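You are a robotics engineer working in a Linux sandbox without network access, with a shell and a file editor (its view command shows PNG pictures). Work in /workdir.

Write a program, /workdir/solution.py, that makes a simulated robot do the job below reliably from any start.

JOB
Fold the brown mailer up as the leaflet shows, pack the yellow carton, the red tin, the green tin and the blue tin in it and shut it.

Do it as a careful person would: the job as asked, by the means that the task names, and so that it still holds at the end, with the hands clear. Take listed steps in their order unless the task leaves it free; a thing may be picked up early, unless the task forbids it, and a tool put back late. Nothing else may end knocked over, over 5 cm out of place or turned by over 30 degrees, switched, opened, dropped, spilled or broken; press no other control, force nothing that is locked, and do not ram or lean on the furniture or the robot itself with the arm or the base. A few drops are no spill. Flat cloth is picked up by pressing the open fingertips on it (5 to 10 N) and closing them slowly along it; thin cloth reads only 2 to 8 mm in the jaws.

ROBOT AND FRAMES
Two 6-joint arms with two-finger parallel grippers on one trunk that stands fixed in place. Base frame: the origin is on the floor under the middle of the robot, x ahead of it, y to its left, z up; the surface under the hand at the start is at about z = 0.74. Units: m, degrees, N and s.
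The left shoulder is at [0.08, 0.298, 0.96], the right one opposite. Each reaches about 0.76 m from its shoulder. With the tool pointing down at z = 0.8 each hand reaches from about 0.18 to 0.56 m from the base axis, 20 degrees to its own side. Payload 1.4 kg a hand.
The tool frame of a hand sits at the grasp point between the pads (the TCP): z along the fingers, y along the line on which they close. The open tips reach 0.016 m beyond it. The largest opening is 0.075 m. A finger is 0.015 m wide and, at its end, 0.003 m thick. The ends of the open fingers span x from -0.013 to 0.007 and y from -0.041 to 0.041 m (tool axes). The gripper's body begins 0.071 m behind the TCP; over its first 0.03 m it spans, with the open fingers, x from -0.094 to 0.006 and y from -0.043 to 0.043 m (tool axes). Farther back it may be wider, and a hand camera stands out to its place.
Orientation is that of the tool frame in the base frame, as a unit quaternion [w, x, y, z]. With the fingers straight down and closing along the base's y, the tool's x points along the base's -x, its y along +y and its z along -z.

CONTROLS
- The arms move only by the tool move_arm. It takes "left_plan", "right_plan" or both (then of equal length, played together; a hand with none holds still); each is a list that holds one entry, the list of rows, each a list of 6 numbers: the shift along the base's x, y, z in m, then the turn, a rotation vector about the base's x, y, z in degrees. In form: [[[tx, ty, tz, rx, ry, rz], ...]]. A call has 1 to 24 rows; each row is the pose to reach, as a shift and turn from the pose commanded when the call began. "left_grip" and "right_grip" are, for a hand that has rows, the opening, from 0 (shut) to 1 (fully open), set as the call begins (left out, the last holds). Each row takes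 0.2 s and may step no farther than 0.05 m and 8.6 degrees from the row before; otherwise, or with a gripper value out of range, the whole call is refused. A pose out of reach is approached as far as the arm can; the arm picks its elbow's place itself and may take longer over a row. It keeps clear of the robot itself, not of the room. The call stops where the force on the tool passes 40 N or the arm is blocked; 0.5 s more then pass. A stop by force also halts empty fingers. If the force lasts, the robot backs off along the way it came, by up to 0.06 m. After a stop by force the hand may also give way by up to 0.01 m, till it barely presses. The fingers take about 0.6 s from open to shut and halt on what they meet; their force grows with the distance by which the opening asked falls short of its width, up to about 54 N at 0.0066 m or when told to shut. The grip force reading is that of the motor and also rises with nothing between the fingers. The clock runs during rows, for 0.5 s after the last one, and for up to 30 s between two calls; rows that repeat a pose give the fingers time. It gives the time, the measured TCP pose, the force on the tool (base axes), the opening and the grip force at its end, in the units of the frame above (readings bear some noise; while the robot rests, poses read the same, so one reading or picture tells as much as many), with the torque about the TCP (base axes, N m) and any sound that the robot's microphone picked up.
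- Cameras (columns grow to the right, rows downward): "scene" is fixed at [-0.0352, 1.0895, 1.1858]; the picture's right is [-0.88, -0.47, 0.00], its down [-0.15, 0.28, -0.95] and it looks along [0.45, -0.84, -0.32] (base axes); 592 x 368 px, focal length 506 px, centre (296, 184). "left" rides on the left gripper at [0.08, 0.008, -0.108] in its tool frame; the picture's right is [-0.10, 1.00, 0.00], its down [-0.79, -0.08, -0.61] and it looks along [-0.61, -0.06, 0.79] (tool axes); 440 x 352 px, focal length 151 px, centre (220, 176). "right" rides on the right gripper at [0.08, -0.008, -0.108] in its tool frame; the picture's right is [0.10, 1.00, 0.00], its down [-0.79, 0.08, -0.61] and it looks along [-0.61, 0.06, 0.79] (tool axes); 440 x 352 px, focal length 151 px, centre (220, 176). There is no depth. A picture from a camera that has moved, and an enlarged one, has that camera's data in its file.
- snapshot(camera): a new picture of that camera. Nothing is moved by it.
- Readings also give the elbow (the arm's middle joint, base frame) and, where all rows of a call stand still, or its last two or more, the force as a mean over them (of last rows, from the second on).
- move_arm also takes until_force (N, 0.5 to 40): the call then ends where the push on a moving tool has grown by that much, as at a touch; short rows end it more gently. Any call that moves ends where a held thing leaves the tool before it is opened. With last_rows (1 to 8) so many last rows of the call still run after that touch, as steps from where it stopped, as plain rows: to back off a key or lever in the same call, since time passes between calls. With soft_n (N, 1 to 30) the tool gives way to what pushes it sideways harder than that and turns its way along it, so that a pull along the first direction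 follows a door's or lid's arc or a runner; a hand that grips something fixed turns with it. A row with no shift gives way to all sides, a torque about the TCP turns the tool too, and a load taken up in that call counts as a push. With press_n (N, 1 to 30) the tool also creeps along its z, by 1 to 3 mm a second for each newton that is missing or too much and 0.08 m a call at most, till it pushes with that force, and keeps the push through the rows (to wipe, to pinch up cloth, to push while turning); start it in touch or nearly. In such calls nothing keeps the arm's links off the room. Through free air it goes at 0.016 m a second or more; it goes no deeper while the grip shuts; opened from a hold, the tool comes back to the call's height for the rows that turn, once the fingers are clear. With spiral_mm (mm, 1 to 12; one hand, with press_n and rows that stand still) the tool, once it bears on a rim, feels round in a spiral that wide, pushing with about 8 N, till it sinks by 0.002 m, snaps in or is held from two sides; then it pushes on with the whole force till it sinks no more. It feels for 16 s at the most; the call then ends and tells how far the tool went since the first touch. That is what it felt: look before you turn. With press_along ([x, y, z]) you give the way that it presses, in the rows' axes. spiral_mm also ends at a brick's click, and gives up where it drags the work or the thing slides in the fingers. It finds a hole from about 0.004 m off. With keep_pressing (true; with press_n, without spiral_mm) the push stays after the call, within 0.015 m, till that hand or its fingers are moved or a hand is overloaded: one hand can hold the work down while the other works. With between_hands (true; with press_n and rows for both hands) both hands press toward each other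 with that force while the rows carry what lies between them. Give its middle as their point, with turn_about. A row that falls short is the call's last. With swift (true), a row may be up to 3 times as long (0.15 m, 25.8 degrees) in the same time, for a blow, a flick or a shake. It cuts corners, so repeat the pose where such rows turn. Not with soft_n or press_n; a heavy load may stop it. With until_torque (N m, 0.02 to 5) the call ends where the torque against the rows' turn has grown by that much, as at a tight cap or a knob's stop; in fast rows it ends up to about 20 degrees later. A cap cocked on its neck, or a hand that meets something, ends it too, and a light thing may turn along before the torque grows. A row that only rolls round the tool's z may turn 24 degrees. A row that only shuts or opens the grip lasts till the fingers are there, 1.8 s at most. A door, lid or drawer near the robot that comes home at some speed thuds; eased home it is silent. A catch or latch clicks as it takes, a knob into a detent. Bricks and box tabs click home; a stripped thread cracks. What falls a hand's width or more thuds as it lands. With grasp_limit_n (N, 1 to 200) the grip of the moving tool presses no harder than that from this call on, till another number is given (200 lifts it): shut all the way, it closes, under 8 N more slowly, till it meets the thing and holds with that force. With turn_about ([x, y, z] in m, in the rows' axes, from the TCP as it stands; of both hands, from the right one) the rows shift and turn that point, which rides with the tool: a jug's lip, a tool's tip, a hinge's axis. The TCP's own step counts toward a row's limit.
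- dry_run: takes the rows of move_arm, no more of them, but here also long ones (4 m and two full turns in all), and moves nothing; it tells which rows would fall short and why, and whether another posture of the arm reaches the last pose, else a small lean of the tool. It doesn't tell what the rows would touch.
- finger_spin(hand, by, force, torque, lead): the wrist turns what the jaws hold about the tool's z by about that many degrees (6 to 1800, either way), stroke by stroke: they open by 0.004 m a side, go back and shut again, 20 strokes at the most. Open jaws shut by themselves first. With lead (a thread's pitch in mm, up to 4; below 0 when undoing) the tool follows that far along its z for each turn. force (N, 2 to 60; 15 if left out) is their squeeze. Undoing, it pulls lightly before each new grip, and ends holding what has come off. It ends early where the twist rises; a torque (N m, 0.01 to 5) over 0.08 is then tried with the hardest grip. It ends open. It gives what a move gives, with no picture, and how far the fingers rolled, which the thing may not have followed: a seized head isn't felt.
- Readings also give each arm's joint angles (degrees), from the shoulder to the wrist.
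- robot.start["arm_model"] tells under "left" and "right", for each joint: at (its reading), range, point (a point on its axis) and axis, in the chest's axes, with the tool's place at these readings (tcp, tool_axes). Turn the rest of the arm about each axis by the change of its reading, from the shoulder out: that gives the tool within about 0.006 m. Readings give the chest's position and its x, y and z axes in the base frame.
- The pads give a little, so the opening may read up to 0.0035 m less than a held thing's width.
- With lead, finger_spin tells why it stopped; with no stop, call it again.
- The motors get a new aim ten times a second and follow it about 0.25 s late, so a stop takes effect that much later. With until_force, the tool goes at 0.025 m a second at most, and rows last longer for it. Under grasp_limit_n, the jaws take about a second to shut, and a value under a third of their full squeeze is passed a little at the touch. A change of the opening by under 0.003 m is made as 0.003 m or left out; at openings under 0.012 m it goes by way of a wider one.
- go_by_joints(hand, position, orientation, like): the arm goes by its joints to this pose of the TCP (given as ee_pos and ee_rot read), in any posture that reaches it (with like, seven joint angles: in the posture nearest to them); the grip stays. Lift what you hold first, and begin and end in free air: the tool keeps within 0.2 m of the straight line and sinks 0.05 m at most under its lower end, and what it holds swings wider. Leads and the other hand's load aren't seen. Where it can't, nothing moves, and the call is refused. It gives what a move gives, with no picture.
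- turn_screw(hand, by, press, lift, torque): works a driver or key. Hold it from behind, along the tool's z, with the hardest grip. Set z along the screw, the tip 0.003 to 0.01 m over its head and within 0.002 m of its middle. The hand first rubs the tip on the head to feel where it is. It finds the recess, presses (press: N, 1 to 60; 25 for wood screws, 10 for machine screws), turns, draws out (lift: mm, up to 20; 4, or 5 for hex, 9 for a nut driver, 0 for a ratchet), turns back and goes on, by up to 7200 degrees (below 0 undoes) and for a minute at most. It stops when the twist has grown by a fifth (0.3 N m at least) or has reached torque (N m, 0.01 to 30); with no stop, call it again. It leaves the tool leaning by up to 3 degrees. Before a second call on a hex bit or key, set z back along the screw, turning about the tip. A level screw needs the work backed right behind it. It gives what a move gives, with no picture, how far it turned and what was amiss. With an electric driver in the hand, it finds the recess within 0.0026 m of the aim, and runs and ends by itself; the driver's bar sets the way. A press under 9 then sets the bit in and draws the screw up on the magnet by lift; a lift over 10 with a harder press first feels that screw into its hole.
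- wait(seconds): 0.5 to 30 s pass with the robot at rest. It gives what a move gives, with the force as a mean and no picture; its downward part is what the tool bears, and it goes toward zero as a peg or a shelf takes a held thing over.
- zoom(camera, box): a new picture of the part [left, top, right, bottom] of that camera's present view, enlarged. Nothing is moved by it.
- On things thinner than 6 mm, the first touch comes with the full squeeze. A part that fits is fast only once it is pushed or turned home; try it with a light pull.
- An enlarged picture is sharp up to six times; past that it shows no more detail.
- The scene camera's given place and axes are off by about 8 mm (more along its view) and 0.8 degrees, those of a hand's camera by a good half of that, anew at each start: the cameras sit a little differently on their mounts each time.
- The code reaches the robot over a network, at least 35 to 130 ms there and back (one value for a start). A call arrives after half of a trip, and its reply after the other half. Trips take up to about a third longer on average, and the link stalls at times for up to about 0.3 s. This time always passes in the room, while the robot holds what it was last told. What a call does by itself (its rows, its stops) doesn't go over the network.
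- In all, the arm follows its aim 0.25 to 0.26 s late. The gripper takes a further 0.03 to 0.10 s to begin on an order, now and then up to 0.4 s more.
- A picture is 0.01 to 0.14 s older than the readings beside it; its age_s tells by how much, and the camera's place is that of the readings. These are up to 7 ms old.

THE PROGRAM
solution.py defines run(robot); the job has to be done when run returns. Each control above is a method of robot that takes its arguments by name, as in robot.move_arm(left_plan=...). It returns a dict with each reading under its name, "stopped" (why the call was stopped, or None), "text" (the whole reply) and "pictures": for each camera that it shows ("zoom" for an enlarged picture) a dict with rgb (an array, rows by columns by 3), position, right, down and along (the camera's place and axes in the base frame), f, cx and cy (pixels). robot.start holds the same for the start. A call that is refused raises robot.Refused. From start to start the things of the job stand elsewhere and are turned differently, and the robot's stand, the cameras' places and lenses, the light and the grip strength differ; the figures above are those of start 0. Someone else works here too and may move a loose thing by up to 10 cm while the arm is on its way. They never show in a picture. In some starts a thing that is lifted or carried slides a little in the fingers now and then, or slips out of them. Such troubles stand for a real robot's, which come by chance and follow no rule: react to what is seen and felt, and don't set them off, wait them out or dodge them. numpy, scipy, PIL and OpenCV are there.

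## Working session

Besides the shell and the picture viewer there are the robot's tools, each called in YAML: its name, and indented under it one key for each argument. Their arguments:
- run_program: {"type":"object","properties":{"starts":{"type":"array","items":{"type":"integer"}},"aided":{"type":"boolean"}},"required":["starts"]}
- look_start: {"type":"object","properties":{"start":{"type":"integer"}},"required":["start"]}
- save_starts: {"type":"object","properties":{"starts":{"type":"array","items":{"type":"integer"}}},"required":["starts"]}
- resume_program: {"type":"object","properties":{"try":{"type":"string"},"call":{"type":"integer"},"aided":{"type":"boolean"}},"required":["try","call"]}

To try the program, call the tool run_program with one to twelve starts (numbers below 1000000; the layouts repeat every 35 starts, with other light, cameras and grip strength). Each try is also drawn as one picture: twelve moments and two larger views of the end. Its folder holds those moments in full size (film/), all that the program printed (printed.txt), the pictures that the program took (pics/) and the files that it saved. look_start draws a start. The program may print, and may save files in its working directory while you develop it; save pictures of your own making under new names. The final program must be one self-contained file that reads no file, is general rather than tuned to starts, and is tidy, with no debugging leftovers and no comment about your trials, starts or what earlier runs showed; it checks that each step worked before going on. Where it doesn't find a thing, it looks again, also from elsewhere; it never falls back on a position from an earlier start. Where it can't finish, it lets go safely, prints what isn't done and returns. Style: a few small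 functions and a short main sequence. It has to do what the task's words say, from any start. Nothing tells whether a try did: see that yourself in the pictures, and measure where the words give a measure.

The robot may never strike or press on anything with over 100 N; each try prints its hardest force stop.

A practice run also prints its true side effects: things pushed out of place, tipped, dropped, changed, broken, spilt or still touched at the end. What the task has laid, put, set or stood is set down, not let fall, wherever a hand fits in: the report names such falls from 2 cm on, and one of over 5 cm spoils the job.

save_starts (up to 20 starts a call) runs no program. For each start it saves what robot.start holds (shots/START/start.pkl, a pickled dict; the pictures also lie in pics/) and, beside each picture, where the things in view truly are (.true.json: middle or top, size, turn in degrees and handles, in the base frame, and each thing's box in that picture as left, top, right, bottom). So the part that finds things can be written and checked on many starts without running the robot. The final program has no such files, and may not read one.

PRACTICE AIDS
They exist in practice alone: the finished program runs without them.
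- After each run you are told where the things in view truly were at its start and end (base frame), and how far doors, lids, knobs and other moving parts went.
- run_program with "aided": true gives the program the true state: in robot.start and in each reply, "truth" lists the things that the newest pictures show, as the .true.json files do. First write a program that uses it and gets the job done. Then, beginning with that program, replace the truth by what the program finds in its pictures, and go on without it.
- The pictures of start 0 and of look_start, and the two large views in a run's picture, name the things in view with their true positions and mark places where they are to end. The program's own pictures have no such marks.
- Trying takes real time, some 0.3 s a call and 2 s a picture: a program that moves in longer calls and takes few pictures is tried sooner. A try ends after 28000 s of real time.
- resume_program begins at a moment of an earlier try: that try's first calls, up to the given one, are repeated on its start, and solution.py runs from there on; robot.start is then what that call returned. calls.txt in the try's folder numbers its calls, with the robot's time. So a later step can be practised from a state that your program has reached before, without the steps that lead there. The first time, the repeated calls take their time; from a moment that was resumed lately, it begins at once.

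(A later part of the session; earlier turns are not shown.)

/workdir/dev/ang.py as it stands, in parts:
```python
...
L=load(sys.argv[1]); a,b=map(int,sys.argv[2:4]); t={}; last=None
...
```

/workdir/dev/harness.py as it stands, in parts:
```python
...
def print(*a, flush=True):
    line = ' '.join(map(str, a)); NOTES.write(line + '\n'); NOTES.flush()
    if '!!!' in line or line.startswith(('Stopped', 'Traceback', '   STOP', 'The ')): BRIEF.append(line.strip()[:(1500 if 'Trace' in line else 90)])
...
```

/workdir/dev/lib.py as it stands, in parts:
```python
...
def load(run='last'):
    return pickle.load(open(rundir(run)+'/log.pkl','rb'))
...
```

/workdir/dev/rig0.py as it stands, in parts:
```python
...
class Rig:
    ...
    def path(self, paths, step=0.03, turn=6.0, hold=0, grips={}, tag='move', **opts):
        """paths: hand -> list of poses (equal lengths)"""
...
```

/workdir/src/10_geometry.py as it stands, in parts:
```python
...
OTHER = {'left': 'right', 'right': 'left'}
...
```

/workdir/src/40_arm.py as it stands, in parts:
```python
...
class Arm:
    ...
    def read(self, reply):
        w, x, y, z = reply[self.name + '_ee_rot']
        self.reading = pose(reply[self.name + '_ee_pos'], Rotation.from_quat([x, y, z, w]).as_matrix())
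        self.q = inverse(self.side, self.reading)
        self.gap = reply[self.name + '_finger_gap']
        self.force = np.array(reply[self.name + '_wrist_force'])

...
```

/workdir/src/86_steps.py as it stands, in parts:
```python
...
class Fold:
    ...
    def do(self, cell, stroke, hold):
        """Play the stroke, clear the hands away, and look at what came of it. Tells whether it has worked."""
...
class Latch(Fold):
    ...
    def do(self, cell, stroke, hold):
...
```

```bash
cd /workdir; t(){ awk -v a=$2 -v b=$3 '$1>=a && $1<=b' runs/$1/trace.txt | sed 's/<do<attempt//; s/lead.*\] / /' | cut -c1-140; }; echo s6; t 085_start6 220 226; t 085_start6 243 250;  t 085_start6 288 301; echo s1; t 085_start1 271 283; t 085_start1 337 349; grep -h "STOP" runs/08[45]*/notes.txt | grep -v "pry_up\|held thing"; grep -l "STOP.*\(sweep\|bring\)" runs/08[45]*/notes.txt
```

```text
s6
220 r n4 tip[ 203.4 -117.4    4.3] miss[-3.9  0.3 -0.7] F[-0.6 -0.2  3.7] gap 75.0  press_down<pry_up<do
221 r n2 tip[ 202.6 -117.2    3.3] miss[-4.3  1.  -2.7] F[-2.  -1.3  6.8] gap 75.0  press_down<pry_up<do
222 r n2 tip[ 201.7 -117.5    1.4] miss[-5.1  1.3 -1.7] F[-3.3 -0.2 21.1] gap 74.7  press_down<pry_up<do
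223 r n2 tip[ 200.  -119.8   -0.9] miss[-7.8  0.7 -4. ] F[-3.7  0.7 26.7] gap 74.7  press_down<pry_up<do
224 r n3 tip[ 197.9 -122.9   -2.5] miss[-3.5 -0.8 -1.6] F[-1.4  2.3 25.9] gap 74.7  pry_up
225 r n6 tip[ 203.8 -119.1    3.1] miss[0. 0. 0.] F[-0.4  1.   9.7] gap 69.9  pry_up
226 r n4 tip[ 204.  -118.8    3.4] miss[0.4 0.1 0.3] F[-2.9  0.7  6.3] gap 75.0  let_go<withdraw<do
243 r n2 tip[ 206.9 -114.8   13.7] miss[ 0.3 -0.1 -0.4] F[ 0.2  0.2 -2.8] gap 75.0  settle<approach<pry_up
244 r n4 tip[ 203.4 -116.4    5.3] miss[-3.3  1.   0.3] F[-3.4 -0.6  1.5] gap 75.0  press_down<pry_up<do
245 r n2 tip[ 201.8 -117.6    4.3] miss[-5.1  1.2 -1.6] F[-2.9 -0.6  2.1] gap 75.0  press_down<pry_up<do
246 r n2 tip[ 200.5 -117.2    2.3] miss[-5.8  2.3 -1.8] F[-3.7  0.3 13.5] gap 75.0  press_down<pry_up<do
247 r n2 tip[ 198.6 -118.2    0.4] miss[-7.8  2.8 -3.7] F[-5.3 -1.  21.4] gap 75.0  press_down<pry_up<do
248 r n3 tip[ 196.9 -121.9   -1.7] miss[-3.6 -1.6 -2.1] F[-3.   1.5 24.4] gap 75.0  pry_up
249 r n6 tip[ 203.4 -117.7    3.3] miss[0. 0. 0.] F[0.2 0.7 7.3] gap 68.4  pry_up
250 r n4 tip[ 203.6 -115.7    3.9] miss[1.4 1.2 0.6] F[-2.9  0.5  6.9] gap 75.0  let_go<withdraw<do
288 r n2 tip[ 194.1 -114.7   14.6] miss[-0.3  0.5  0.4] F[-3.7 -2.1  2.4] gap 75.0  settle<approach<pry_up
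289 r n4 tip[ 192.6 -117.4    4.5] miss[-2.9 -0.4 -0.6] F[-0.3  0.7  2.2] gap 75.0  press_down<pry_up<do
290 r n2 tip[ 191.4 -116.8    3.8] miss[-3.4  0.7 -2.2] F[4.  0.  4.5] gap 75.0  press_down<pry_up<do
291 r n2 tip[ 190.4 -117.1    2.4] miss[-4.4  1.3 -1.4] F[-2.6 -0.1 13.6] gap 75.0  press_down<pry_up<do
292 r n2 tip[ 188.8 -118.1    0.4] miss[-6.2  1.6 -3.2] F[-1.6  0.7 22.8] gap 75.0  press_down<pry_up<do
293 r n2 tip[ 186.5 -121.4   -1.3] miss[-4.  -0.9 -1.9] F[ 1.3  0.6 23. ] gap 75.0  pry_up
294 r n6 tip[ 187.9 -119.9    0.1] miss[-2.  -0.7 -0.5] F[-3.6 -0.9 22.8] gap 68.1  pry_up
295 r n3 tip[ 185.8 -119.4    5. ] miss[-1.8  1.2 -1.5] F[-2.7 -0.1 24.3] gap 67.8  pry_up
296 r n3 tip[ 188.1 -119.1   12.3] miss[-1.1 -1.1 -0.5] F[ 1.4 -0.1 21. ] gap 61.2  pry_up
297 r n3 tip[ 188.9 -117.7   16.6] miss[-1.1 -2.3 -0.3] F[-1.4 -1.9 21.2] gap 52.5  pry_up
298 r n3 tip[ 190.2 -114.9   20.6] miss[ 0.1 -2.8  2. ] F[-1.9 -0.1 21.9] gap 51.3  pry_up
299 r n5 tip[ 189.3 -123.3   12.4] miss[-2.5 -4.3  2.3] F[ 0.4  2.1 22. ] gap 51.3  pry_up
300 r n4 tip[ 192.  -131.7   21.5] miss[-3.6 -7.5  6.5] F[1.7 2.3 5.9] gap 74.7  pry_up
301 r n4 tip[ 167.1 -119.5   49.5] miss[-2.4 -0.1 -1.5] F[-0.6 -0.9 -2.1] gap 75.0  let_go<pry_up<do
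s1
271 r n4 tip[-94.9 -50.1   1. ] miss[ 0.1 -0.2  0.1] F[-2.  -1.5  5. ] gap 75.0  press_down<pry_up<do
272 r n2 tip[-94.2 -50.2   0.6] miss[ 0.5 -0.7 -1.3] F[1.9 2.7 6.5] gap 75.0  press_down<pry_up<do
273 r n2 tip[-93.8 -50.4  -0.2] miss[ 0.7 -1.  -0.8] F[-3.2 -1.1 15.3] gap 74.7  press_down<pry_up<do
274 r n2 tip[-93.9 -51.   -0.9] miss[ 0.2 -1.4 -1.5] F[-0.7  3.4 22.6] gap 74.7  press_down<pry_up<do
275 r n2 tip[-94.5 -52.6  -1.7] miss[-1.5 -0.8 -0.8] F[ 0.3  3.5 24.5] gap 74.7  pry_up
276 r n6 tip[-94.2 -52.1  -1.7] miss[-1.  -0.6 -0.8] F[ 0.5  2.7 25.1] gap 70.5  pry_up
277 r n3 tip[-93.2 -52.8   5.9] miss[-0.3 -0.7 -0.2] F[-0.1  3.4 24. ] gap 70.0  pry_up
278 r n3 tip[-91.3 -51.6  12.5] miss[ 0.3  0.3 -1.1] F[ 1.4  2.1 22.5] gap 57.3  pry_up
279 r n3 tip[-86.2 -51.3  15.3] miss[ 2.2 -1.  -1.2] F[ 1.  -0.8 22.2] gap 48.8  pry_up
280 r n3 tip[-83.1 -51.4  19.3] miss[ 2.2 -1.1  1.4] F[ 3.4 -2.7 24.2] gap 48.3  pry_up
281 r n6 tip[-90.6 -53.6   9.7] miss[ 0.2 -2.2  0.4] F[ 5.2  0.3 22.7] gap 49.0  pry_up
282 r n4 tip[-98.6 -51.5  18.8] miss[-4.1  6.4  6.8] F[4.3 4.3 8.5] gap 74.5  pry_up
283 r n4 tip[-81.1 -52.6  53.4] miss[-0.8 -0.5 -1.2] F[-0.9  0.9 -3.2] gap 75.0  let_go<pry_up<do
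337 r n4 tip[-95.4 -50.1   1.5] miss[-0.2  0.2 -0.4] F[ 0.6 -0.9  3.5] gap 75.0  press_down<pry_up<do
338 r n2 tip[-94.1 -50.4   1.1] miss[ 0.5 -0.9 -1.9] F[-1.2 -0.3  5. ] gap 75.0  press_down<pry_up<do
339 r n2 tip[-94.5 -51.3  -0.1] miss[-0.4 -1.2 -1.2] F[-0.9 -0.9 15.7] gap 74.7  press_down<pry_up<do
340 r n2 tip[-94.1 -53.   -0.9] miss[-1.2 -2.7 -2. ] F[-1.2  0.3 24.9] gap 74.7  press_down<pry_up<do
341 r n2 tip[-94.6 -55.5  -3.2] miss[-2.  -1.5 -2.2] F[-0.6  2.6 28.3] gap 74.7  pry_up
342 r n6 tip[-94.  -56.1  -3.9] miss[-1.9 -2.3 -3. ] F[-2.9  2.3 28.9] gap 71.0  pry_up
343 r n3 tip[-93.6 -57.    3. ] miss[-0.7 -0.5 -1. ] F[-1.6  0.2 30.4] gap 69.5  pry_up
344 r n3 tip[-94.  -55.7  11.5] miss[-1.9  2.   0.1] F[ 2.6  1.3 29.1] gap 62.8  pry_up
345 r n3 tip[-91.5 -54.4  19.1] miss[-1.6  3.4  2.8] F[ 1.5 -0.8 29.2] gap 60.5  pry_up
346 r n3 tip[-85.7 -53.2  24.9] miss[0.1 3.4 4.3] F[ 3.4 -1.8 27.6] gap 60.5  pry_up
347 r n6 tip[-96.2 -55.5  11.6] miss[-2.8  3.2  1.9] F[ 3.6 -0.7 30. ] gap 60.5  pry_up
348 r n4 tip[-101.3  -50.7   20.2] miss[-0.3  6.4  6.2] F[ 1. -2. 17.] gap 74.0  pry_up
349 r n4 tip[-84.5 -58.6  52.2] miss[-3.  -0.3 -2.8] F[ 4.3  3.4 -3.7] gap 74.5  let_go<pry_up<do
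   STOP 453 stopped in row 16 (right hand): the force on the tool passed its limit at 40 N (the readings are from after the stop); the command travel<drag<bring
   STOP 305 stopped in row 2 (right hand): the force on the tool passed its limit at 40 N (the readings are from after the stop); the commande shove<sweep<do
   STOP 1145 stopped in row 3 (left hand): the force on the tool passed its limit at 40 N (the readings are from after the stop); the commanded drag<bring<attempt
   STOP 358 stopped in row 2 (right hand): the force on the tool passed its limit at 40 N (the readings are from after the stop); the commande shove<sweep<do
   STOP 540 stopped in row 3 (right hand): the force on the tool passed its limit at 40 N (the readings are from after the stop); the commande drag<bring<attempt
runs/084_start5/notes.txt
runs/085_start13/notes.txt
runs/085_start14/notes.txt
runs/085_start6/notes.txt
```

```bash
cd /workdir; cat > dev/pries.py <<'E'
import re,glob,sys,os
for d in [d for p in sys.argv[2:] for d in sorted(glob.glob('/workdir/runs/'+p+'*'))]:
    N=open(d+'/notes.txt').read().split('\n== '); T=[l for l in open(d+'/trace.txt')]
    for a,b in zip(N,N[1:]):
        m=re.match(r'(\d+) pry up the ('+sys.argv[1]+r') (\w+)',a)
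        if not m: continue
        lo,hi=int(m.group(1)),int(b.split()[0])
        rows=[l for l in T if lo<int(l.split()[0])<=hi and re.search(r'\] (press_down<)?pry_up',l)]
        F=[float(re.search(r'F\[([^\]]*)\]',l).group(1).split()[2]) for l in rows]; G=[float(re.search(r'gap (\S+)',l).group(1)) for l in rows]
        res=re.findall(r'inspect<do.* s0\.\d+ (.*)',a)
        print(os.path.basename(d)[4:],m.group(3)[0],'STOP' if 'STOP' in a else 'FAIL' if 'NOT DONE' in a else 'ok  ',' '.join(f'{f:3.0f}' for f in F[3:10]),'|',' '.join(f'{g:3.0f}' for g in G[5:10]),res[-1][:13] if res else '')
E
python3 dev/pries.py front 084 085; echo; python3 dev/pries.py "right wing" 084 085
```

```text
start12 r FAIL  23  26  25  24  19  24  24 |  68  67  50  50  50 front=4 RW=13
start12 r ok    24  25  24  24  24  24  21 |  69  69  61  60  60 front=17 RW=1
start2 r FAIL  22  26  26  25  19  24  25 |  69  68  51  50  50 front=5 RW=13
start2 r ok    24  25  25  26  24  22  25 |  69  68  64  60  60 front=17(20) 
start3 r FAIL  25  26  25  25  20  22  23 |  71  70  56  48  48 front=5 RW=13
start3 r ok    26  24  24  24  25  25  25 |  70  70  61  61  61 front=20(22) 
start5 r ok    24  25  25  23  22  21  23 |  69  69  63  61  61 front=16 RW=1
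start7 r ok    25  30  29  29  30  30  30 |  61  61  61  61  61 front=13(17) 
start8 r ok    20  24  24  23  22  23  24 |  70  69  63  61  61 front=16(18) 
start0 r ok    23  26  26  26  26  25  23 |  68  68  61  60  60 front=17 RW=1
start1 r FAIL  23  24  25  24  22  22  24 |  70  70  57  49  48 front=5 RW=13
start1 r STOP  24  26   4 |  70 front=6(6) RW
start1 r STOP  22  27   6 |  70 front=6(7) RW
start1 r ok    25  28  29  30  29  29  28 |  71  70  63  60  60 front=20(23) 
start10 r ok    23  24  25  24  21  24  21 |  70  70  62  61  61 front=17(20) 
start11 r ok    23  26  25  27  23  23  24 |  70  69  66  61  60 front=18 RW=1
start13 r FAIL  23  26  24  26  19  21  23 |  69  68  54  50  50 front=5 RW=13
start13 r ok    25  25  26  25  22  24  22 |  69  66  62  61  60 front=19(22) 
start14 r FAIL  23  26  25  24  20  25  25 |  70  69  52  51  51 front=6 RW=13
start14 r ok    24  25  26  22  25  23  23 |  68  63  61  60  60 front=19(22) 
start15 r ok    24  23  24  22  24  23  23 |  70  70  63  61  61 front=16 RW=1
start16 r ok    18  18  19  19  20  18  20 |  68  65  62  60  60 front=19 RW=1
start17 r ok    21  25  25  24  22  24  23 |  71  70  63  61  61 front=16 RW=1
start4 r ok    26  28  26  26  26  26  25 |  63  63  61  61  61 front=17(19) 
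start6 r ok    22  26  25  24  24  24  23 |  70  69  62  61  60 front=17(19) 
start9 r ok    21  24  26  27  22  27  25 |  70  69  61  61  61 front=16(18) 

start12 r ok    24  26  26  26  23  24  25 |  68  67  52  52  52 RW=13(14)
start2 r ok    26  24  26  25  23  24  23 |  65  64  53  52  52 RW=13(14)
start3 r ok    21  22  24  24  26  21  24 |  65  64  62  56  51 RW=13(14)
start5 r STOP  25  22   2 |  68 RW=0(0)
start5 r ok    26  25  26  25  24  22  23 |  67  67  59  52  52 RW=13(14)
start7 r STOP  26  25   9 |  70 RW=-0(0)
start7 r ok    26  26  27  29  26  27  27 |  70  69  60  52  52 RW=14(15)
start8 r ok    21  23  24  24  26  21  23 |  69  69  67  55  52 RW=12(14)
start0 r STOP  27  27  11 |  70 RW=0(0)
start0 r ok    19  21  21  26  23  23  24 |  66  65  57  52  52 RW=13(14)
start1 r ok    23  24  25  26  25  24  24 |  68  67  58  52  52 RW=13(14)
start10 r ok    25  23  23  25  24  24  21 |  69  69  67  59  52 RW=13(14)
start11 r ok    26  26  26  25  26  23  22 |  68  68  66  60  52 RW=13(14)
start13 r ok    27  27  27  26  28  26  26 |  68  67  56  52  52 RW=13(14)
start14 r STOP  23  25   8 |  69 RW=-0(0)
start14 r ok    27  26  25  26  26  22  23 |  69  68  64  53  52 RW=13(14)
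start15 r ok    26  25  24  24  28  20  23 |  69  68  66  53  52 RW=12(14)
start16 r STOP  27  26  11 |  68 RW=-0(1)
start16 r ok    18  18  20  21  21  23  20 |  67  66  54  52  52 RW=13(14)
start17 r ok    22  24  26  25  24  24  20 |  69  68  67  60  51 RW=13(14)
start4 r ok    26  25  24  25  22  23  24 |  69  67  54  51  51 RW=13(14)
start6 r STOP  27  26  10 |  70 RW=-1(0)
start6 r STOP  21  24   7 |  68 RW=-1(0)
start6 r STOP  23  27  14 |  72 RW=-1(0)
start6 r ok    23  23  23  24  21  21  22 |  68  68  61  52  51 RW=13(14)
start9 r ok    27  25  26  26  25  23  24 |  70  69  60  53  51 RW=13(15)
```

```bash
cd /workdir; cat > /tmp/t.py <<'E'
exec(open('/workdir/dev/lib.py').read())
import re
for d in sorted(glob.glob('/workdir/runs/085*')):
    N=open(d+'/notes.txt').read().split('\n== '); L={e['n']:e for e in pickle.load(open(d+'/log.pkl','rb'))}
    for a,b in zip(N,N[1:]):
        m=re.match(r'(\d+) fold up the (front) wall (\w+)',a)
        if not m: continue
        lo,hi=int(m.group(1)),int(b.split()[0]); h=m.group(3); o=OTHER[h]
        ns=[int(l.split()[0]) for l in open(d+'/trace.txt') if lo<int(l.split()[0])<=hi and 'shove<sweep' in l]
        print(os.path.basename(d)[4:],h[0],'STOP' if 'STOP' in a else 'ok  ','hold',*[np.round(L[n]['r'][o+'_wrist_force']).astype(int) for n in (ns[0],ns[-3],ns[-2],ns[-1])],'push',*[np.round(L[n]['r'][h+'_wrist_force']).astype(int) for n in ns[-3:]],len(ns))
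E
python3 /tmp/t.py; t(){ awk -v a=$2 -v b=$3 '$1>=a && $1<=b' runs/$1/trace.txt | sed 's/<do<attempt//' | cut -c1-160; }; t 085_start13 283 309;  grep -n "STOP\|NOT DONE\|withdraw" runs/085_start13/notes.txt | cut -c1-150 | head
```

```text
start0 l ok   hold [ 0  0 16] [ 0 -1 17] [ 2  0 17] [ 2 -1 16] push [-8  6  8] [-9  4 14] [-8  3 14] 10
start1 l ok   hold [ 3 -2 22] [ 2 -1 20] [ 2 -2 21] [ 2 -3 21] push [-8  5  8] [-12   8  16] [-8  3 14] 10
start10 l ok   hold [ 2 -1 17] [ 1  0 18] [ 1 -2 17] [ 1 -3 18] push [-8  8  8] [-11   7  15] [-14   7  16] 10
start11 l ok   hold [ 2 -1 19] [ 2 -2 19] [ 2 -2 18] [ 2 -2 20] push [-10   7   9] [-11   8  15] [-10   7  14] 10
start13 l STOP hold [ 4 -2 20] [ 2 -2 20] [ 1 -4 25] [ 1 -4 25] push [-8  8  9] [-1 -1  3] [-1 -1  3] 10
start14 l ok   hold [ 5 -2 21] [ 5 -2 21] [ 4 -4 20] [ 4 -3 21] push [-11   6   8] [-12   8  16] [-11   8  14] 10
start15 l ok   hold [ 4 -2 21] [ 3 -2 21] [ 3 -3 21] [ 3 -3 22] push [-8  5  7] [-12   9  15] [-9  3 15] 10
start16 l ok   hold [ 2 -1 19] [ 2 -1 19] [ 4 -2 19] [ 3 -2 19] push [-9  6 10] [-13   6  16] [-9  3 13] 10
start17 l ok   hold [ 1  1 20] [ 1  1 21] [ 3  2 21] [ 3  0 22] push [-10   7   7] [-11   8  15] [-9  5 14] 10
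start4 l ok   hold [ 3 -2 21] [ 3 -3 20] [ 3 -2 21] [ 3 -2 21] push [-8  6  8] [-11   7  15] [-12   6  14] 10
start6 l STOP hold [ 3 -2 19] [ 4 -1 18] [ 3 -4 23] [ 3 -4 23] push [-9  7  8] [ 0 -2  3] [ 0 -2  3] 10
start6 l ok   hold [ 2  1 23] [ 2  0 24] [ 3  0 23] [ 2  0 24] push [-5  8  9] [-12  16  19] [-6 11 14] 10
start9 l ok   hold [ 1  1 22] [ 2  1 22] [ 1  1 21] [ 2  1 22] push [-8  8  9] [-10   8  14] [-8  5 13] 10
284 r n4 tip[38.6 -0.8 15.2] miss[-1.5  0.3  1.1] F[-2.8 -0.6  1.9] gap 74.5 lead[0. 0. 0. 0. 0. 0.] approach<take<do
285 r n2 tip[39.8  0.1 14.2] miss[-0.1  0.2  0.2] F[ 1.1 -0.3 -0.2] gap 74.5 lead[-0.   0.   0.  -0.4  0.2  0.5] settle<approach<take
286 r n4 tip[41.2 -0.8  5.6] miss[ 0.3 -1.3  0.6] F[-3.7  0.5  5.4] gap 74.5 lead[-0.   0.   0.  -0.4  0.2  0.5] press_down<take<do
287 r n2 tip[42.6 -0.7  4.7] miss[ 1.4 -2.2 -1.3] F[1.9 0.1 6.3] gap 74.5 lead[-0.   0.   0.  -0.4  0.2  0.5] press_down<take<do
288 r n2 tip[42.7 -1.1  3.7] miss[ 1.3 -2.5 -1. ] F[-1.6 -0.7 13.2] gap 74.5 lead[-0.   0.   0.  -0.4  0.2  0.5] press_down<take<do
289 r n2 tip[42.3 -1.5  2.4] miss[ 0.7 -2.5 -2.3] F[ 5.7 -1.7 20.3] gap 74.5 lead[-0.   0.   0.  -0.4  0.2  0.5] press_down<take<do
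291 l n26 tip[-133.4   75.9   36.1] miss[0.4 1.2 1.2] F[0.2 0.2 3.1] gap 0.0 lead[0. 0. 0. 0. 0. 0.] travel<approach<sweep
292 l n4 tip[-135.1   75.9   11.4] miss[-0.8  1.8 -1.4] F[-1.5  1.7  3.1] gap 0.0 lead[0. 0. 0. 0. 0. 0.] approach<sweep<do
293 l n2 tip[-132.5   74.1   13.4] miss[-0.1 -1.1  0.4] F[ 0.4  1.3 -0.6] gap 0.0 lead[ 0.1 -0.1 -0.1 -0.1  0.1 -0.2] settle<approach<sweep
294 l n2 tip[-132.3   75.3   13.6] miss[ 0.9 -0.3  0.6] F[ 1.1 -0.6 -3.5] gap 0.0 lead[ 0.  -0.1 -0.2  0.2  0.2 -0.3] settle<approach<sweep
295 l n2 tip[-132.8   75.1   13.9] miss[ 0.4 -0.2  1. ] F[-0.8 -0.1 -0.9] gap 0.0 lead[ 0.1 -0.2 -0.2  0.6  0.2 -0.3] settle<approach<sweep
296 l n5 tip[-117.6   75.9    6.8] miss[0.8 0.5 1.9] F[-2.8  2.4  2.8] gap 0.0 lead[ 0.1 -0.2 -0.2  0.6  0.2 -0.3] sweep
297 l n2 tip[-115.3   75.8   15. ] miss[-0.9  1.7 -0.8] F[-0.9  0.7 -4.9] gap 0.0 lead[ 0.1 -0.2 -0.2  0.6  0.2 -0.3] shove<sweep<do
298 l n3 tip[-109.4   75.6   23.7] miss[-5.4  5.4 -5.9] F[-2.6  1.6 -4.3] gap 0.0 lead[ 0.2  0.  -0.1 -0.4  0.2 -0.2] shove<sweep<do
299 l n3 tip[-93.7  75.7  36.9] miss[-2.6  3.2 -3.6] F[-3.3  2.9 -3.9] gap 0.0 lead[-0.2 -0.2 -0.4 -1.7 -0.3 -0.6] shove<sweep<do
300 l n2 tip[-84.9  76.3  41.1] miss[-5.   6.1 -5. ] F[-7.1  6.  -1.6] gap 0.0 lead[-0.2 -0.3 -0.6 -2.5 -0.3 -0.8] shove<sweep<do
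301 l n2 tip[-60.2  75.4  50.7] miss[ 2.  -1.2  2.5] F[-4.6  3.3 -0.2] gap 0.0 lead[-0.1 -0.1 -0.9 -4.4 -0.3 -1.2] shove<sweep<do
302 l n2 tip[-42.5  74.9  51.1] miss[ 4.  -3.7  5.4] F[-6.5  6.3  1.6] gap 0.0 lead[-0.   0.1 -0.7 -4.4 -0.2 -1. ] shove<sweep<do
303 l n2 tip[-29.9  74.6  42.2] miss[ 3.9 -3.9  3.5] F[-4.9  3.7  3.2] gap 0.0 lead[ 0.1  0.3 -1.  -2.3 -0.2 -0.7] shove<sweep<do
304 l n2 tip[-25.2  74.4  36.1] miss[ 1.3 -2.   5.3] F[-8.2  8.3  8.6] gap 0.0 lead[ 0.2  0.2 -0.7 -1.3 -0.1 -0.4] shove<sweep<do
306 r n2 tip[41.6 -0.9  1.5] miss[ 0.6 -1.6 -3.2] F[ 1.  -3.8 25.2] gap 74.5 lead[-0.   0.   0.  -0.4  0.2  0.5] shove<sweep<do
306 l n2 tip[-17.   76.4  34.6] miss[ 0.1 -0.1  0.1] F[-0.6 -1.2  2.8] gap 0.0 lead[0. 0. 0. 0. 0. 0.] shove<sweep<do
307 l n5 tip[-50.7  76.3  69.5] miss[-2.   3.  -4.9] F[ 1.9 -3.7 -1.4] gap 0.0 lead[0. 0. 0. 0. 0. 0.] let_go<withdraw<do
308 r n7 tip[74.3 -9.8 69.9] miss[ 0.8 -1.9 -5. ] F[-0.1  0.6 -2.3] gap 74.5 lead[0. 0. 0. 0. 0. 0.] let_go<leave<do
34:   !!! NOT DONE pry up the front 252
40:   STOP 305 stopped in row 2 (right hand): the force on the tool passed its limit at 40 N (the readings are from after the stop); the commande shov
41:   !!! withdraw left Failed('a hand bumped into something')
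43:   !!! NOT DONE fold up the front wall 314
61:   !!! NOT DONE pry up the left inner 518
67:   STOP 561 stopped in row 3 (right hand): the force on the tool passed its limit at 43 N (the readings are from after the stop); the commande pry_
68:   !!! withdraw right Failed('a hand bumped into something')
70:   !!! NOT DONE pry up the right inner 569
89:   !!! NOT DONE draw the end walls upright 759
93:   !!! NOT DONE draw the end walls upright 782
```

```bash
cd /workdir && wc -l src/*.py && cat src/85_closing.py src/86_steps.py src/88_main.py
```

```text
   185 src/10_geometry.py
   123 src/20_mailer.py
   269 src/30_vision.py
   131 src/40_arm.py
   225 src/50_cell.py
   146 src/60_calibrate.py
   269 src/70_strokes.py
   213 src/75_goods.py
   264 src/80_folding.py
    82 src/85_closing.py
   139 src/86_steps.py
   151 src/88_main.py
  2197 total


# ---------------------------------------------------------------- shutting

def astride(R, point, toward, gap):
    """The pose with the tip of one pad at a point, and the other pad a gap away on this side of it."""
    return pose(point - R @ (TIP - np.sign(R[:, 1] @ toward) * gap / 2 * Y), R)


def wing_ways(cell, arm, bend=154, radius=0.037):
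    """Ways to push a wing round with one finger, and to squeeze it toward the lid, which the other finger backs."""
    mailer, name = cell.mailer, arm.name + ' wing'
    rest, back = mailer.angles[name], -mailer.way('lid', Z)
    bends = np.r_[rest - 14, np.linspace(rest, 90, 4), 110, 128, 144, bend]
    shapes = [mailer.folded({name: max(a, rest)}) for a in bends]
    points = [mailer.folded({name: a}).point(name, -0.02, radius, -CARD / 2 - 0.003 * (a < 70)) for a in bends]
    gaps = [0.05 if a <= 90 else (mailer.point('lid', 0, 0, -CARD / 2) - point) @ back + max(130 - a, 0) / 4000 for a, point in zip(bends, points)]
    ways = []
    for lean, toward, spin, cost in choices(near(65, 10, 2, 0.7), near(90, 8, 2, 1.5), {90: 0, -90: 0}):
        R = mailer.place[:3, :3] @ leaning(lean, arm.side * toward, spin)
        ways.append((cost, [astride(R, point, back, gap) for point, gap in zip(points, gaps)]))
    return rank(cell, arm, ways, shapes, gaps, [name, 'lid'], count=3, depth=0.075)


def squeeze_flap(cell, stroke):
    approach(cell, stroke)
    arm, steps = stroke.arm, list(zip(stroke.tools, stroke.gaps))
    for tool, gap in steps[1:] + steps[-1:]:
        cell.shove(arm, [tool], 0.6, grip=gap, pace=0.005, rest=1)
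    cell.robot.wait(seconds=8)
    for tool, gap in steps[-2:-6:-1]:
        cell.follow(arm, [tool], grip=gap)
    let_go(cell, arm, -0.04 * arm.tool[:3, 2])


def wedge(mailer, steps):
    """The shapes with lid and tuck as they are and then at these angles, the front fingertip's places, and the ways to the rear one."""
    lid, tuck = mailer.angles['lid'], mailer.angles['tuck']
    steps = [(lid, tuck), (lid, tuck), (max(lid, 18), tuck + 8)] + [(max(a, lid), b) for a, b in steps]
    shapes = [mailer.folded({'lid': a, 'tuck': b}) for a, b in steps]
    on_tuck, on_lid = (np.array([shape.point(name, 0, out, -CARD / 2) for shape in shapes]) for name, out in (('tuck', 0.04), ('lid', 0.085)))
    chords = on_lid - on_tuck
    chords[:2] = chords[2] + 0.004 * unit(chords[2])
    return shapes, on_tuck, chords


def rank_wedge(cell, arm, shapes, on_tuck, chords, alongs, leans, depth):
    crease, gaps, ways = cell.mailer.way('lid', Y), np.linalg.norm(chords, axis=1), []
    for along, lean, spin, cost in choices(alongs, leans, {1: 0, -1: 0}):
        path = []
        for point, across, gap in zip(on_tuck, unit(chords), gaps):
            z = rot(across, -arm.side * lean) @ np.cross(crease, across)
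            path.append(astride(axes(z, np.cross(spin * across, z)), point + arm.side * along * crease, across, gap))
        ways.append((cost, [moved(path[0], 0.02 * unit(np.cross(chords[0], crease)))] + path[1:]))
    return rank(cell, arm, ways, shapes, gaps, ['lid', 'tuck', 'front', arm.name + ' wing'], count=3, depth=depth)


def crimp_ways(cell, arm):
    """Ways to take lid and tuck between the jaws and to squeeze them together, so that the tuck stays square by itself."""
    steps = [(20, 88), (20, 105), (16, 122), (12, 137), (8, 150)]
    return rank_wedge(cell, arm, *wedge(cell.mailer, steps), near(0.05, 0.012, 1, 1), near(60, 6, 4, 0.5), 0.075)


def shut_ways(cell, arm):
    """Ways to take lid and tuck between the jaws, to squeeze the tuck in, and to bring the lid down with the rear finger."""
    steps = [(20, 108), (40, 108), (60, 108), (71, 106), (73, 100), (77, 97), (84, 93), (89, 90)]
    shapes, on_tuck, chords = wedge(cell.mailer, steps)
    loose = [gap * cell.mailer.way('base', [cosd(slope), 0, sind(slope)]) for gap, slope in ((0.05, 16), (0.052, 0), (0.056, -6), (0.056, -8))]
    on_tuck[-4:], chords[-4:] = on_tuck[-4:] + chords[-4:] - loose, loose
    return rank_wedge(cell, arm, shapes, on_tuck, chords, near(0, 0.02, 2, 1), near(0, 12, 3, 1), 0.02)


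def shut_lid(cell, stroke):
    approach(cell, stroke)
    arm, tools = stroke.arm, stroke.tools
    for tool, gap in zip(tools[1:], stroke.gaps[1:]):
        cell.shove(arm, [tool], 0.6, grip=gap, pace=0.005, rest=1)
    rear = np.sign(tools[-1][:3, 1] @ cell.mailer.way('base', X)) * Y
    arm.lead, arm.push, arm.push_at = arm.lead / 2, -10 * Z, TIP + arm.gap / 2 * rear
    cell.follow(arm, tools[-1:], rest=2)
    cell.robot.wait(seconds=15)
    let_go(cell, arm, 0.06 * Z)


# ---------------------------------------------------------------- the steps of the leaflet

class Fold:
    """One step: the hands and strokes that can do it, the other hand's hold, and the crease angles that it leaves.

    It has worked where the first of these creases stands within the span. A step that serves another is due whenever that one is.
    """

    def __init__(self, what, hands, ways, play, hold, leaves, span, serves=None):
        self.what, self.hands, self.ways, self.play, self.hold = what, hands, ways, play, hold
        self.leaves, self.span, self.serves = leaves, span, serves

    def angle(self, mailer):
        return mailer.angles[next(iter(self.leaves))]

    def stands(self, cell):
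        return self.span[0] <= self.angle(cell.mailer) <= self.span[1]

    def due(self, cell):
        return self.serves.due(cell) if self.serves else not self.stands(cell)

    def plan(self, cell):
        """The best stroke with its hold, and their score; None where there is no way."""
        strokes, plans = [stroke for name in self.hands for stroke in self.ways(cell, cell.arms[name])], []
        for stroke in sorted(strokes, key=lambda stroke: -stroke.score):
            if self.hold is None:
                return stroke.score, stroke, None
            if not plans or stroke.score + 6 > max(plan[0] for plan in plans):
                plans += [(stroke.score + hold.score, stroke, hold)
                          for hold in self.hold.ways(cell, cell.other(stroke.arm), stroke.shapes, stroke.balls())]
        return max(plans, key=lambda plan: plan[0], default=None)

    def do(self, cell, stroke, hold):
        """Play the stroke, clear the hands away, and look at what came of it. Tells whether it has worked."""
        busy, played = (hold or stroke).arm, False
        cell.park(cell.other(busy))
        try:
            if hold:
                self.hold.take(cell, hold)
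                busy = stroke.arm
            self.play(cell, stroke)
            played = True
        except Failed:
            withdraw(cell, busy)
        if hold and busy is stroke.arm:
            self.hold.leave(cell, hold.arm)
        was, leaves = cell.mailer.angles, {name: a for name, a in self.leaves.items() if name not in cell.locked}
        spans = {name: (was[name] - 12, was[name] + 40) for name in HINGES if name in cell.loose and 'wing' in name}
        spans |= {name: (min(a, was[name]) - 12, max(a, was[name]) + 12) for name, a in leaves.items()}
        cell.mailer = cell.mailer.folded(leaves if played else {})
        cell.inspect(spans)
        return played and self.stands(cell)


class Pry(Fold):
    """A step that only has to get a panel's edge off the table, by whichever crease."""

    def __init__(self, name, width, alongs, roll, force, rest):
        super().__init__('pry up the ' + name, SIDE, partial(pry_ways, name=name, width=width, alongs=alongs, best=roll),
                         partial(pry_up, force=force), None, {name: rest}, (10, 360))

    def angle(self, mailer):
        return sum(mailer.angles[name] for name in lineage(*self.leaves))


class Raise(Fold):
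    """A step that has to leave a side half up, and its upper part bent over."""

    def __init__(self, side):
        super().__init__(f'raise the {side} side', [side], side_raise_ways, raise_side,
                         Press((0, -0.02, 0.02), SIDE[side] * np.array([-0.03, -0.06, 0])), side_angles(side, 50, 50, 24), (35, 100))

    def angle(self, mailer):
        outer, top, inner = (mailer.angles[name] for name in self.leaves)
        return min(outer, top + inner - 10)


class Latch(Fold):
    """A step that rolls a side over till its tabs are heard to click, which fixes its ears and the end walls too."""

    def __init__(self, side, hold):
        leaves = dict.fromkeys([side + part for part in (' outer', ' top', ' inner', ' front ear', ' back ear')] + ['front', 'back'], 90)
        super().__init__(f'roll over the {side} side', [side], side_roll_ways, roll_side, hold, leaves, (80, 100))

    def due(self, cell):
        return not cell.locked.issuperset(self.leaves)

    def do(self, cell, stroke, hold):
        if not super().do(cell, stroke, hold) or cell.clicks < 2:
            return False
        cell.mailer, cell.clicks = cell.mailer.folded(self.leaves), 0
        cell.locked |= set(self.leaves)
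        cell.loose -= cell.locked
        return True


def ear(side, end, far=155, serves=None):
    """An ear has to stand square: farther out it would jam the side wall as that comes up."""
    return Fold(f'turn in the {side} {end} ear', [side], partial(ear_ways, end=end, far=far), partial(sweep, free=2, back=4, lag=0.01),
                Press((0, -0.02, 0.02), SIDE[side] * np.array([0, -0.03, -0.06])), {f'{side} {end} ear': 90, end: 84}, (62, 120), serves)


def straight_wing(side):
    name = side + ' wing'
    return Fold(f'straighten the {name}', [side], partial(flap_ways, name=name, points={(0.205, 0.127): 0}, far={name: -24}, rest={name: -2}),
                turn_flap, Press((0, -0.02, 0.02), SIDE[side] * np.array([-0.06, -0.03, -0.15])), {name: -2}, (-20, 10))


def wing(side):
    return Fold(f'fold the {side} wing', [side], wing_ways, squeeze_flap, Pinch(), {side + ' wing': 93}, (84, 112))


END_WALLS = [
    Pry('right wing', 0.0568, near(0.017, 0.012, 1, 2), 42, 23, 17),
    Pry('front', 0.0646, {-0.05: 0, 0.05: 0, -0.075: 2, 0.075: 2}, 50, 27, 26),
    Fold('fold up the front wall', SIDE, front_wall_ways, partial(sweep, free=2, back=5, most=1.3, way=Z, seconds=25),
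         Press((0.04, 0.055), (0, -0.04, 0.04)), {'front': 87, 'left front ear': -20, 'right front ear': -20}, (77, 105)),
    Fold('lift the lid', ['right'], lid_lift_ways, partial(sweep, free=3, back=2, way=Z),
         Press((0, -0.015), (0.03, 0.06, 0)), {'back': 50, 'lid': 4, 'right wing': 25}, (36, 105)),
    Fold('fold up the back wall', ['right'], back_wall_ways, partial(sweep, free=2, back=5, most=1.3, seconds=25),
         Press((0, 0.02, -0.02), (0.19, 0.205)), {'back': 88, 'right wing': 20, 'left wing': 0, 'left back ear': -17, 'right back ear': -17}, (77, 105)),
    straight_wing('right')]
RAISING = {side: Raise(side) for side in SIDE}
SIDE_WALLS = [
    *[Pry(side + ' inner', 0.0643, {0: 0, -0.008: 1}, 42, 24, 18) for side in SIDE],
    *[ear(side, end) for side in SIDE for end in ('back', 'front')], *map(straight_wing, SIDE),
    Fold('draw the end walls upright', ['right'], upright_ways, draw_upright, None, {'front': 88, 'back': 88}, (80, 105), RAISING['left']),
    RAISING['left'], Latch('left', RAISING['left'].hold),
    *[ear('right', end, 148, RAISING['right']) for end in ('back', 'front')],
    RAISING['right'], Latch('right', Pinch())]
CRIMP = Fold('crimp the tuck', SIDE, crimp_ways, squeeze_flap, None, {'tuck': 92, 'lid': 0}, (78, 115))
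FLAPS = [
    Fold('fold the tuck', SIDE, partial(flap_ways, name='tuck', points={(0.278, 0.06): 0, (0.278, 0.04): 1, (0.278, 0.02): 2},
                                        far={'tuck': 105, 'lid': -40}, rest={'tuck': 62, 'lid': 8}), turn_flap,
         Pinch(), {'tuck': 62, 'lid': -3}, (48, 115)),
    CRIMP, wing('left'), wing('right')]
LID = [Fold('shut the lid', SIDE, shut_ways, shut_lid, None, {'lid': 90, 'tuck': 90}, (84, 100))]


# ---------------------------------------------------------------- the job

def places(xs, ys, yaws):
    """Places for the mailer, the best first; the arguments are families of values with costs."""
    return [on_table(x, y, yaw) for x, y, yaw, _ in sorted(choices(xs, ys, yaws), key=lambda mix: mix[-1])]


def next_stop(cell, goal):
    """Where the mailer can slide to on its way to the goal: the goal itself, a place short of the leaflet, or None."""
    def free(start, end):
        room = [cell.room_at(shape.rim()).min() for shape in cell.mailer.at(start).slid(end, 9)]
        return min(room) > min(room[0] - 0.004, 0.012) and room[-1] > 0.012 and cell.borne(end[:3, 3], 0.07)

    here, way = cell.mailer.place, offset(cell.mailer.place, goal)
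    shares = sorted(itertools.product((1, 0.6, 0.3, 0), (1, 1.4), (1, 0.5, 0)), key=lambda share: np.abs(np.subtract(share, 1)).sum())
    stops = (shifted(here, way * [x, y, 0, 0, 0, yaw]) for x, y, yaw in shares)
    return next((stop for stop in stops if free(stop, goal) and free(here, stop)), None) if free(goal, goal) else None


def rehearse(cell, folds, place):
    """How many of these folds could be done in turn with the mailer at this place and the goods out of the way."""
    stage = copy.copy(cell)
    stage.mailer, stage.items, stage.variety = cell.mailer.at(place), {}, 0
    for count, fold in enumerate(folds):
        if fold.due(stage):
            if fold.plan(stage) is None:
                return count
            stage.mailer = stage.mailer.folded(fold.leaves)
    return len(folds)


def choose_place(cell, folds, candidates):
    """The number of the first place at which all of these folds can be done, or else the most of them."""
    counts = {}
    for number, place in enumerate(candidates):
        if next_stop(cell, place) is not None:
            counts[number] = rehearse(cell, folds, place)
            if counts[number] == len(folds) or len(counts) > 8 and any(counts.values()):
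                break
    if not any(counts.values()):
        raise Failed(f'there is no room to {folds[0].what}')
    return max(counts, key=counts.get)


def bring(cell, goal):
    """Slide the mailer to a place, with the goods out of its way."""
    for _ in range(6):
        stop = next_stop(cell, goal)
        if stop is not None and clear_away(cell, cell.mailer.slid(stop, 7) + [cell.mailer.at(goal)]):
            cell.inspect()
        if stop is None or within(cell.mailer.place, goal, 0.012, 3):
            return
        ways, play = (pull_ways, pull) if cell.mailer.angles['left outer'] > 80 else (drag_ways, drag)
        paths = (cell.mailer.slid(blend(cell.mailer.place, stop, share), 7) for share in (1, 0.6, 0.3))
        strokes = next(filter(None, (ways(cell, shapes) for shapes in paths)), None)
        if strokes is None:
            return
        try:
            play(cell, strokes)
            cell.mailer = strokes[0].shapes[-1]
        except Failed:
            back_off(cell)
        cell.inspect()


def attempt(cell, fold, place, plan):
    """Try a fold once, by this plan or else after bringing the mailer to this place. Tells whether it has worked."""
    try:
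        if not plan:
            bring(cell, place)
            plan = fold.plan(cell)
        return bool(plan) and fold.do(cell, *plan[1:])
    except Failed:
        back_off(cell)
        cell.inspect()
        return False


def work(cell, folds, candidates):
    """Do these folds in turn, moving the mailer where it leaves no room; after a failure, go over them anew in other ways."""
    number, place, failures, untried = 0, None, [0] * len(folds), [list(candidates) for _ in folds]
    while number < len(folds):
        fold, cell.variety = folds[number], min(3 * failures[number], 9)
        if fold.due(cell):
            stay = place is not None and within(cell.mailer.place, place, 0.03, 10) and failures[number] not in (4, 6)
            plan = stay and fold.plan(cell)
            if not plan:
                place = untried[number].pop(choose_place(cell, folds[number:], untried[number]))
            if not attempt(cell, fold, place, plan):
                failures[number] += 1
                if failures[number] > 7:
                    raise Failed(f'the hands did not manage to {fold.what}')
                number = -1
        number += 1
    cell.variety = 0


def find_things(cell):
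    calibrate(cell)
    locate(cell, GOODS)
    cell.inspect()


def fold_walls(cell):
    work(cell, END_WALLS, places({0.39: 0, 0.41: 1, 0.37: 1, 0.355: 3}, {-0.1: 0, -0.06: 0.6, -0.14: 0.5, -0.18: 2}, {-42: 0, -50: 0.7, -36: 1.2}))
    work(cell, SIDE_WALLS, places({0.39: 0, 0.405: 1.5, 0.375: 1.4, 0.35: 3}, near(-0.07, 0.04, 3, 0.5), {1: 0, 8: 1.5, -7: 2, 16: 4}))


def pack(cell):
    missing = list(GOODS)
    for _ in range(3):
        for name in missing:
            move_item(cell, name, spots_inside(cell, name), partial(inside, cell.mailer))
        missing = not_packed(cell)
        if not missing:
            cell.items = {}
            return cell.inspect()
        locate(cell, missing)
    raise Failed(f'the {missing[0]} does not stay in the box')


def shut(cell):
    work(cell, FLAPS, [cell.mailer.place] + places(near(0.36, 0.02, 2, 1), near(-0.07, 0.04, 2, 0.5), near(0, 12, 1, 1.5)))
    work(cell, LID, places(near(0.36, 0.02, 2, 1), {-0.03: 0, -0.07: 0.5, -0.11: 2}, {-40: 0, -50: 0.7, -30: 1.2}))


def let_be(cell):
    """Let go of everything, and bring the hands clear as far as may be."""
    try:
        back_off(cell)
        for arm in cell.arms.values():
            cell.park(arm)
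    except Failed:
        print('The hands could not be brought clear.')


JOB = {'finding the things': find_things, 'folding the mailer': fold_walls, 'packing it': pack, 'shutting it': shut}


def run(robot):
    cell, left = Cell(robot), list(JOB)
    try:
        for step in JOB.values():
            step(cell)
            left.pop(0)
    except (Failed, robot.Refused) as why:
        print(f'Stopped, as {why}. Not done: {", ".join(left)}.')
        if cell.mailer is not None:
            let_be(cell)
```

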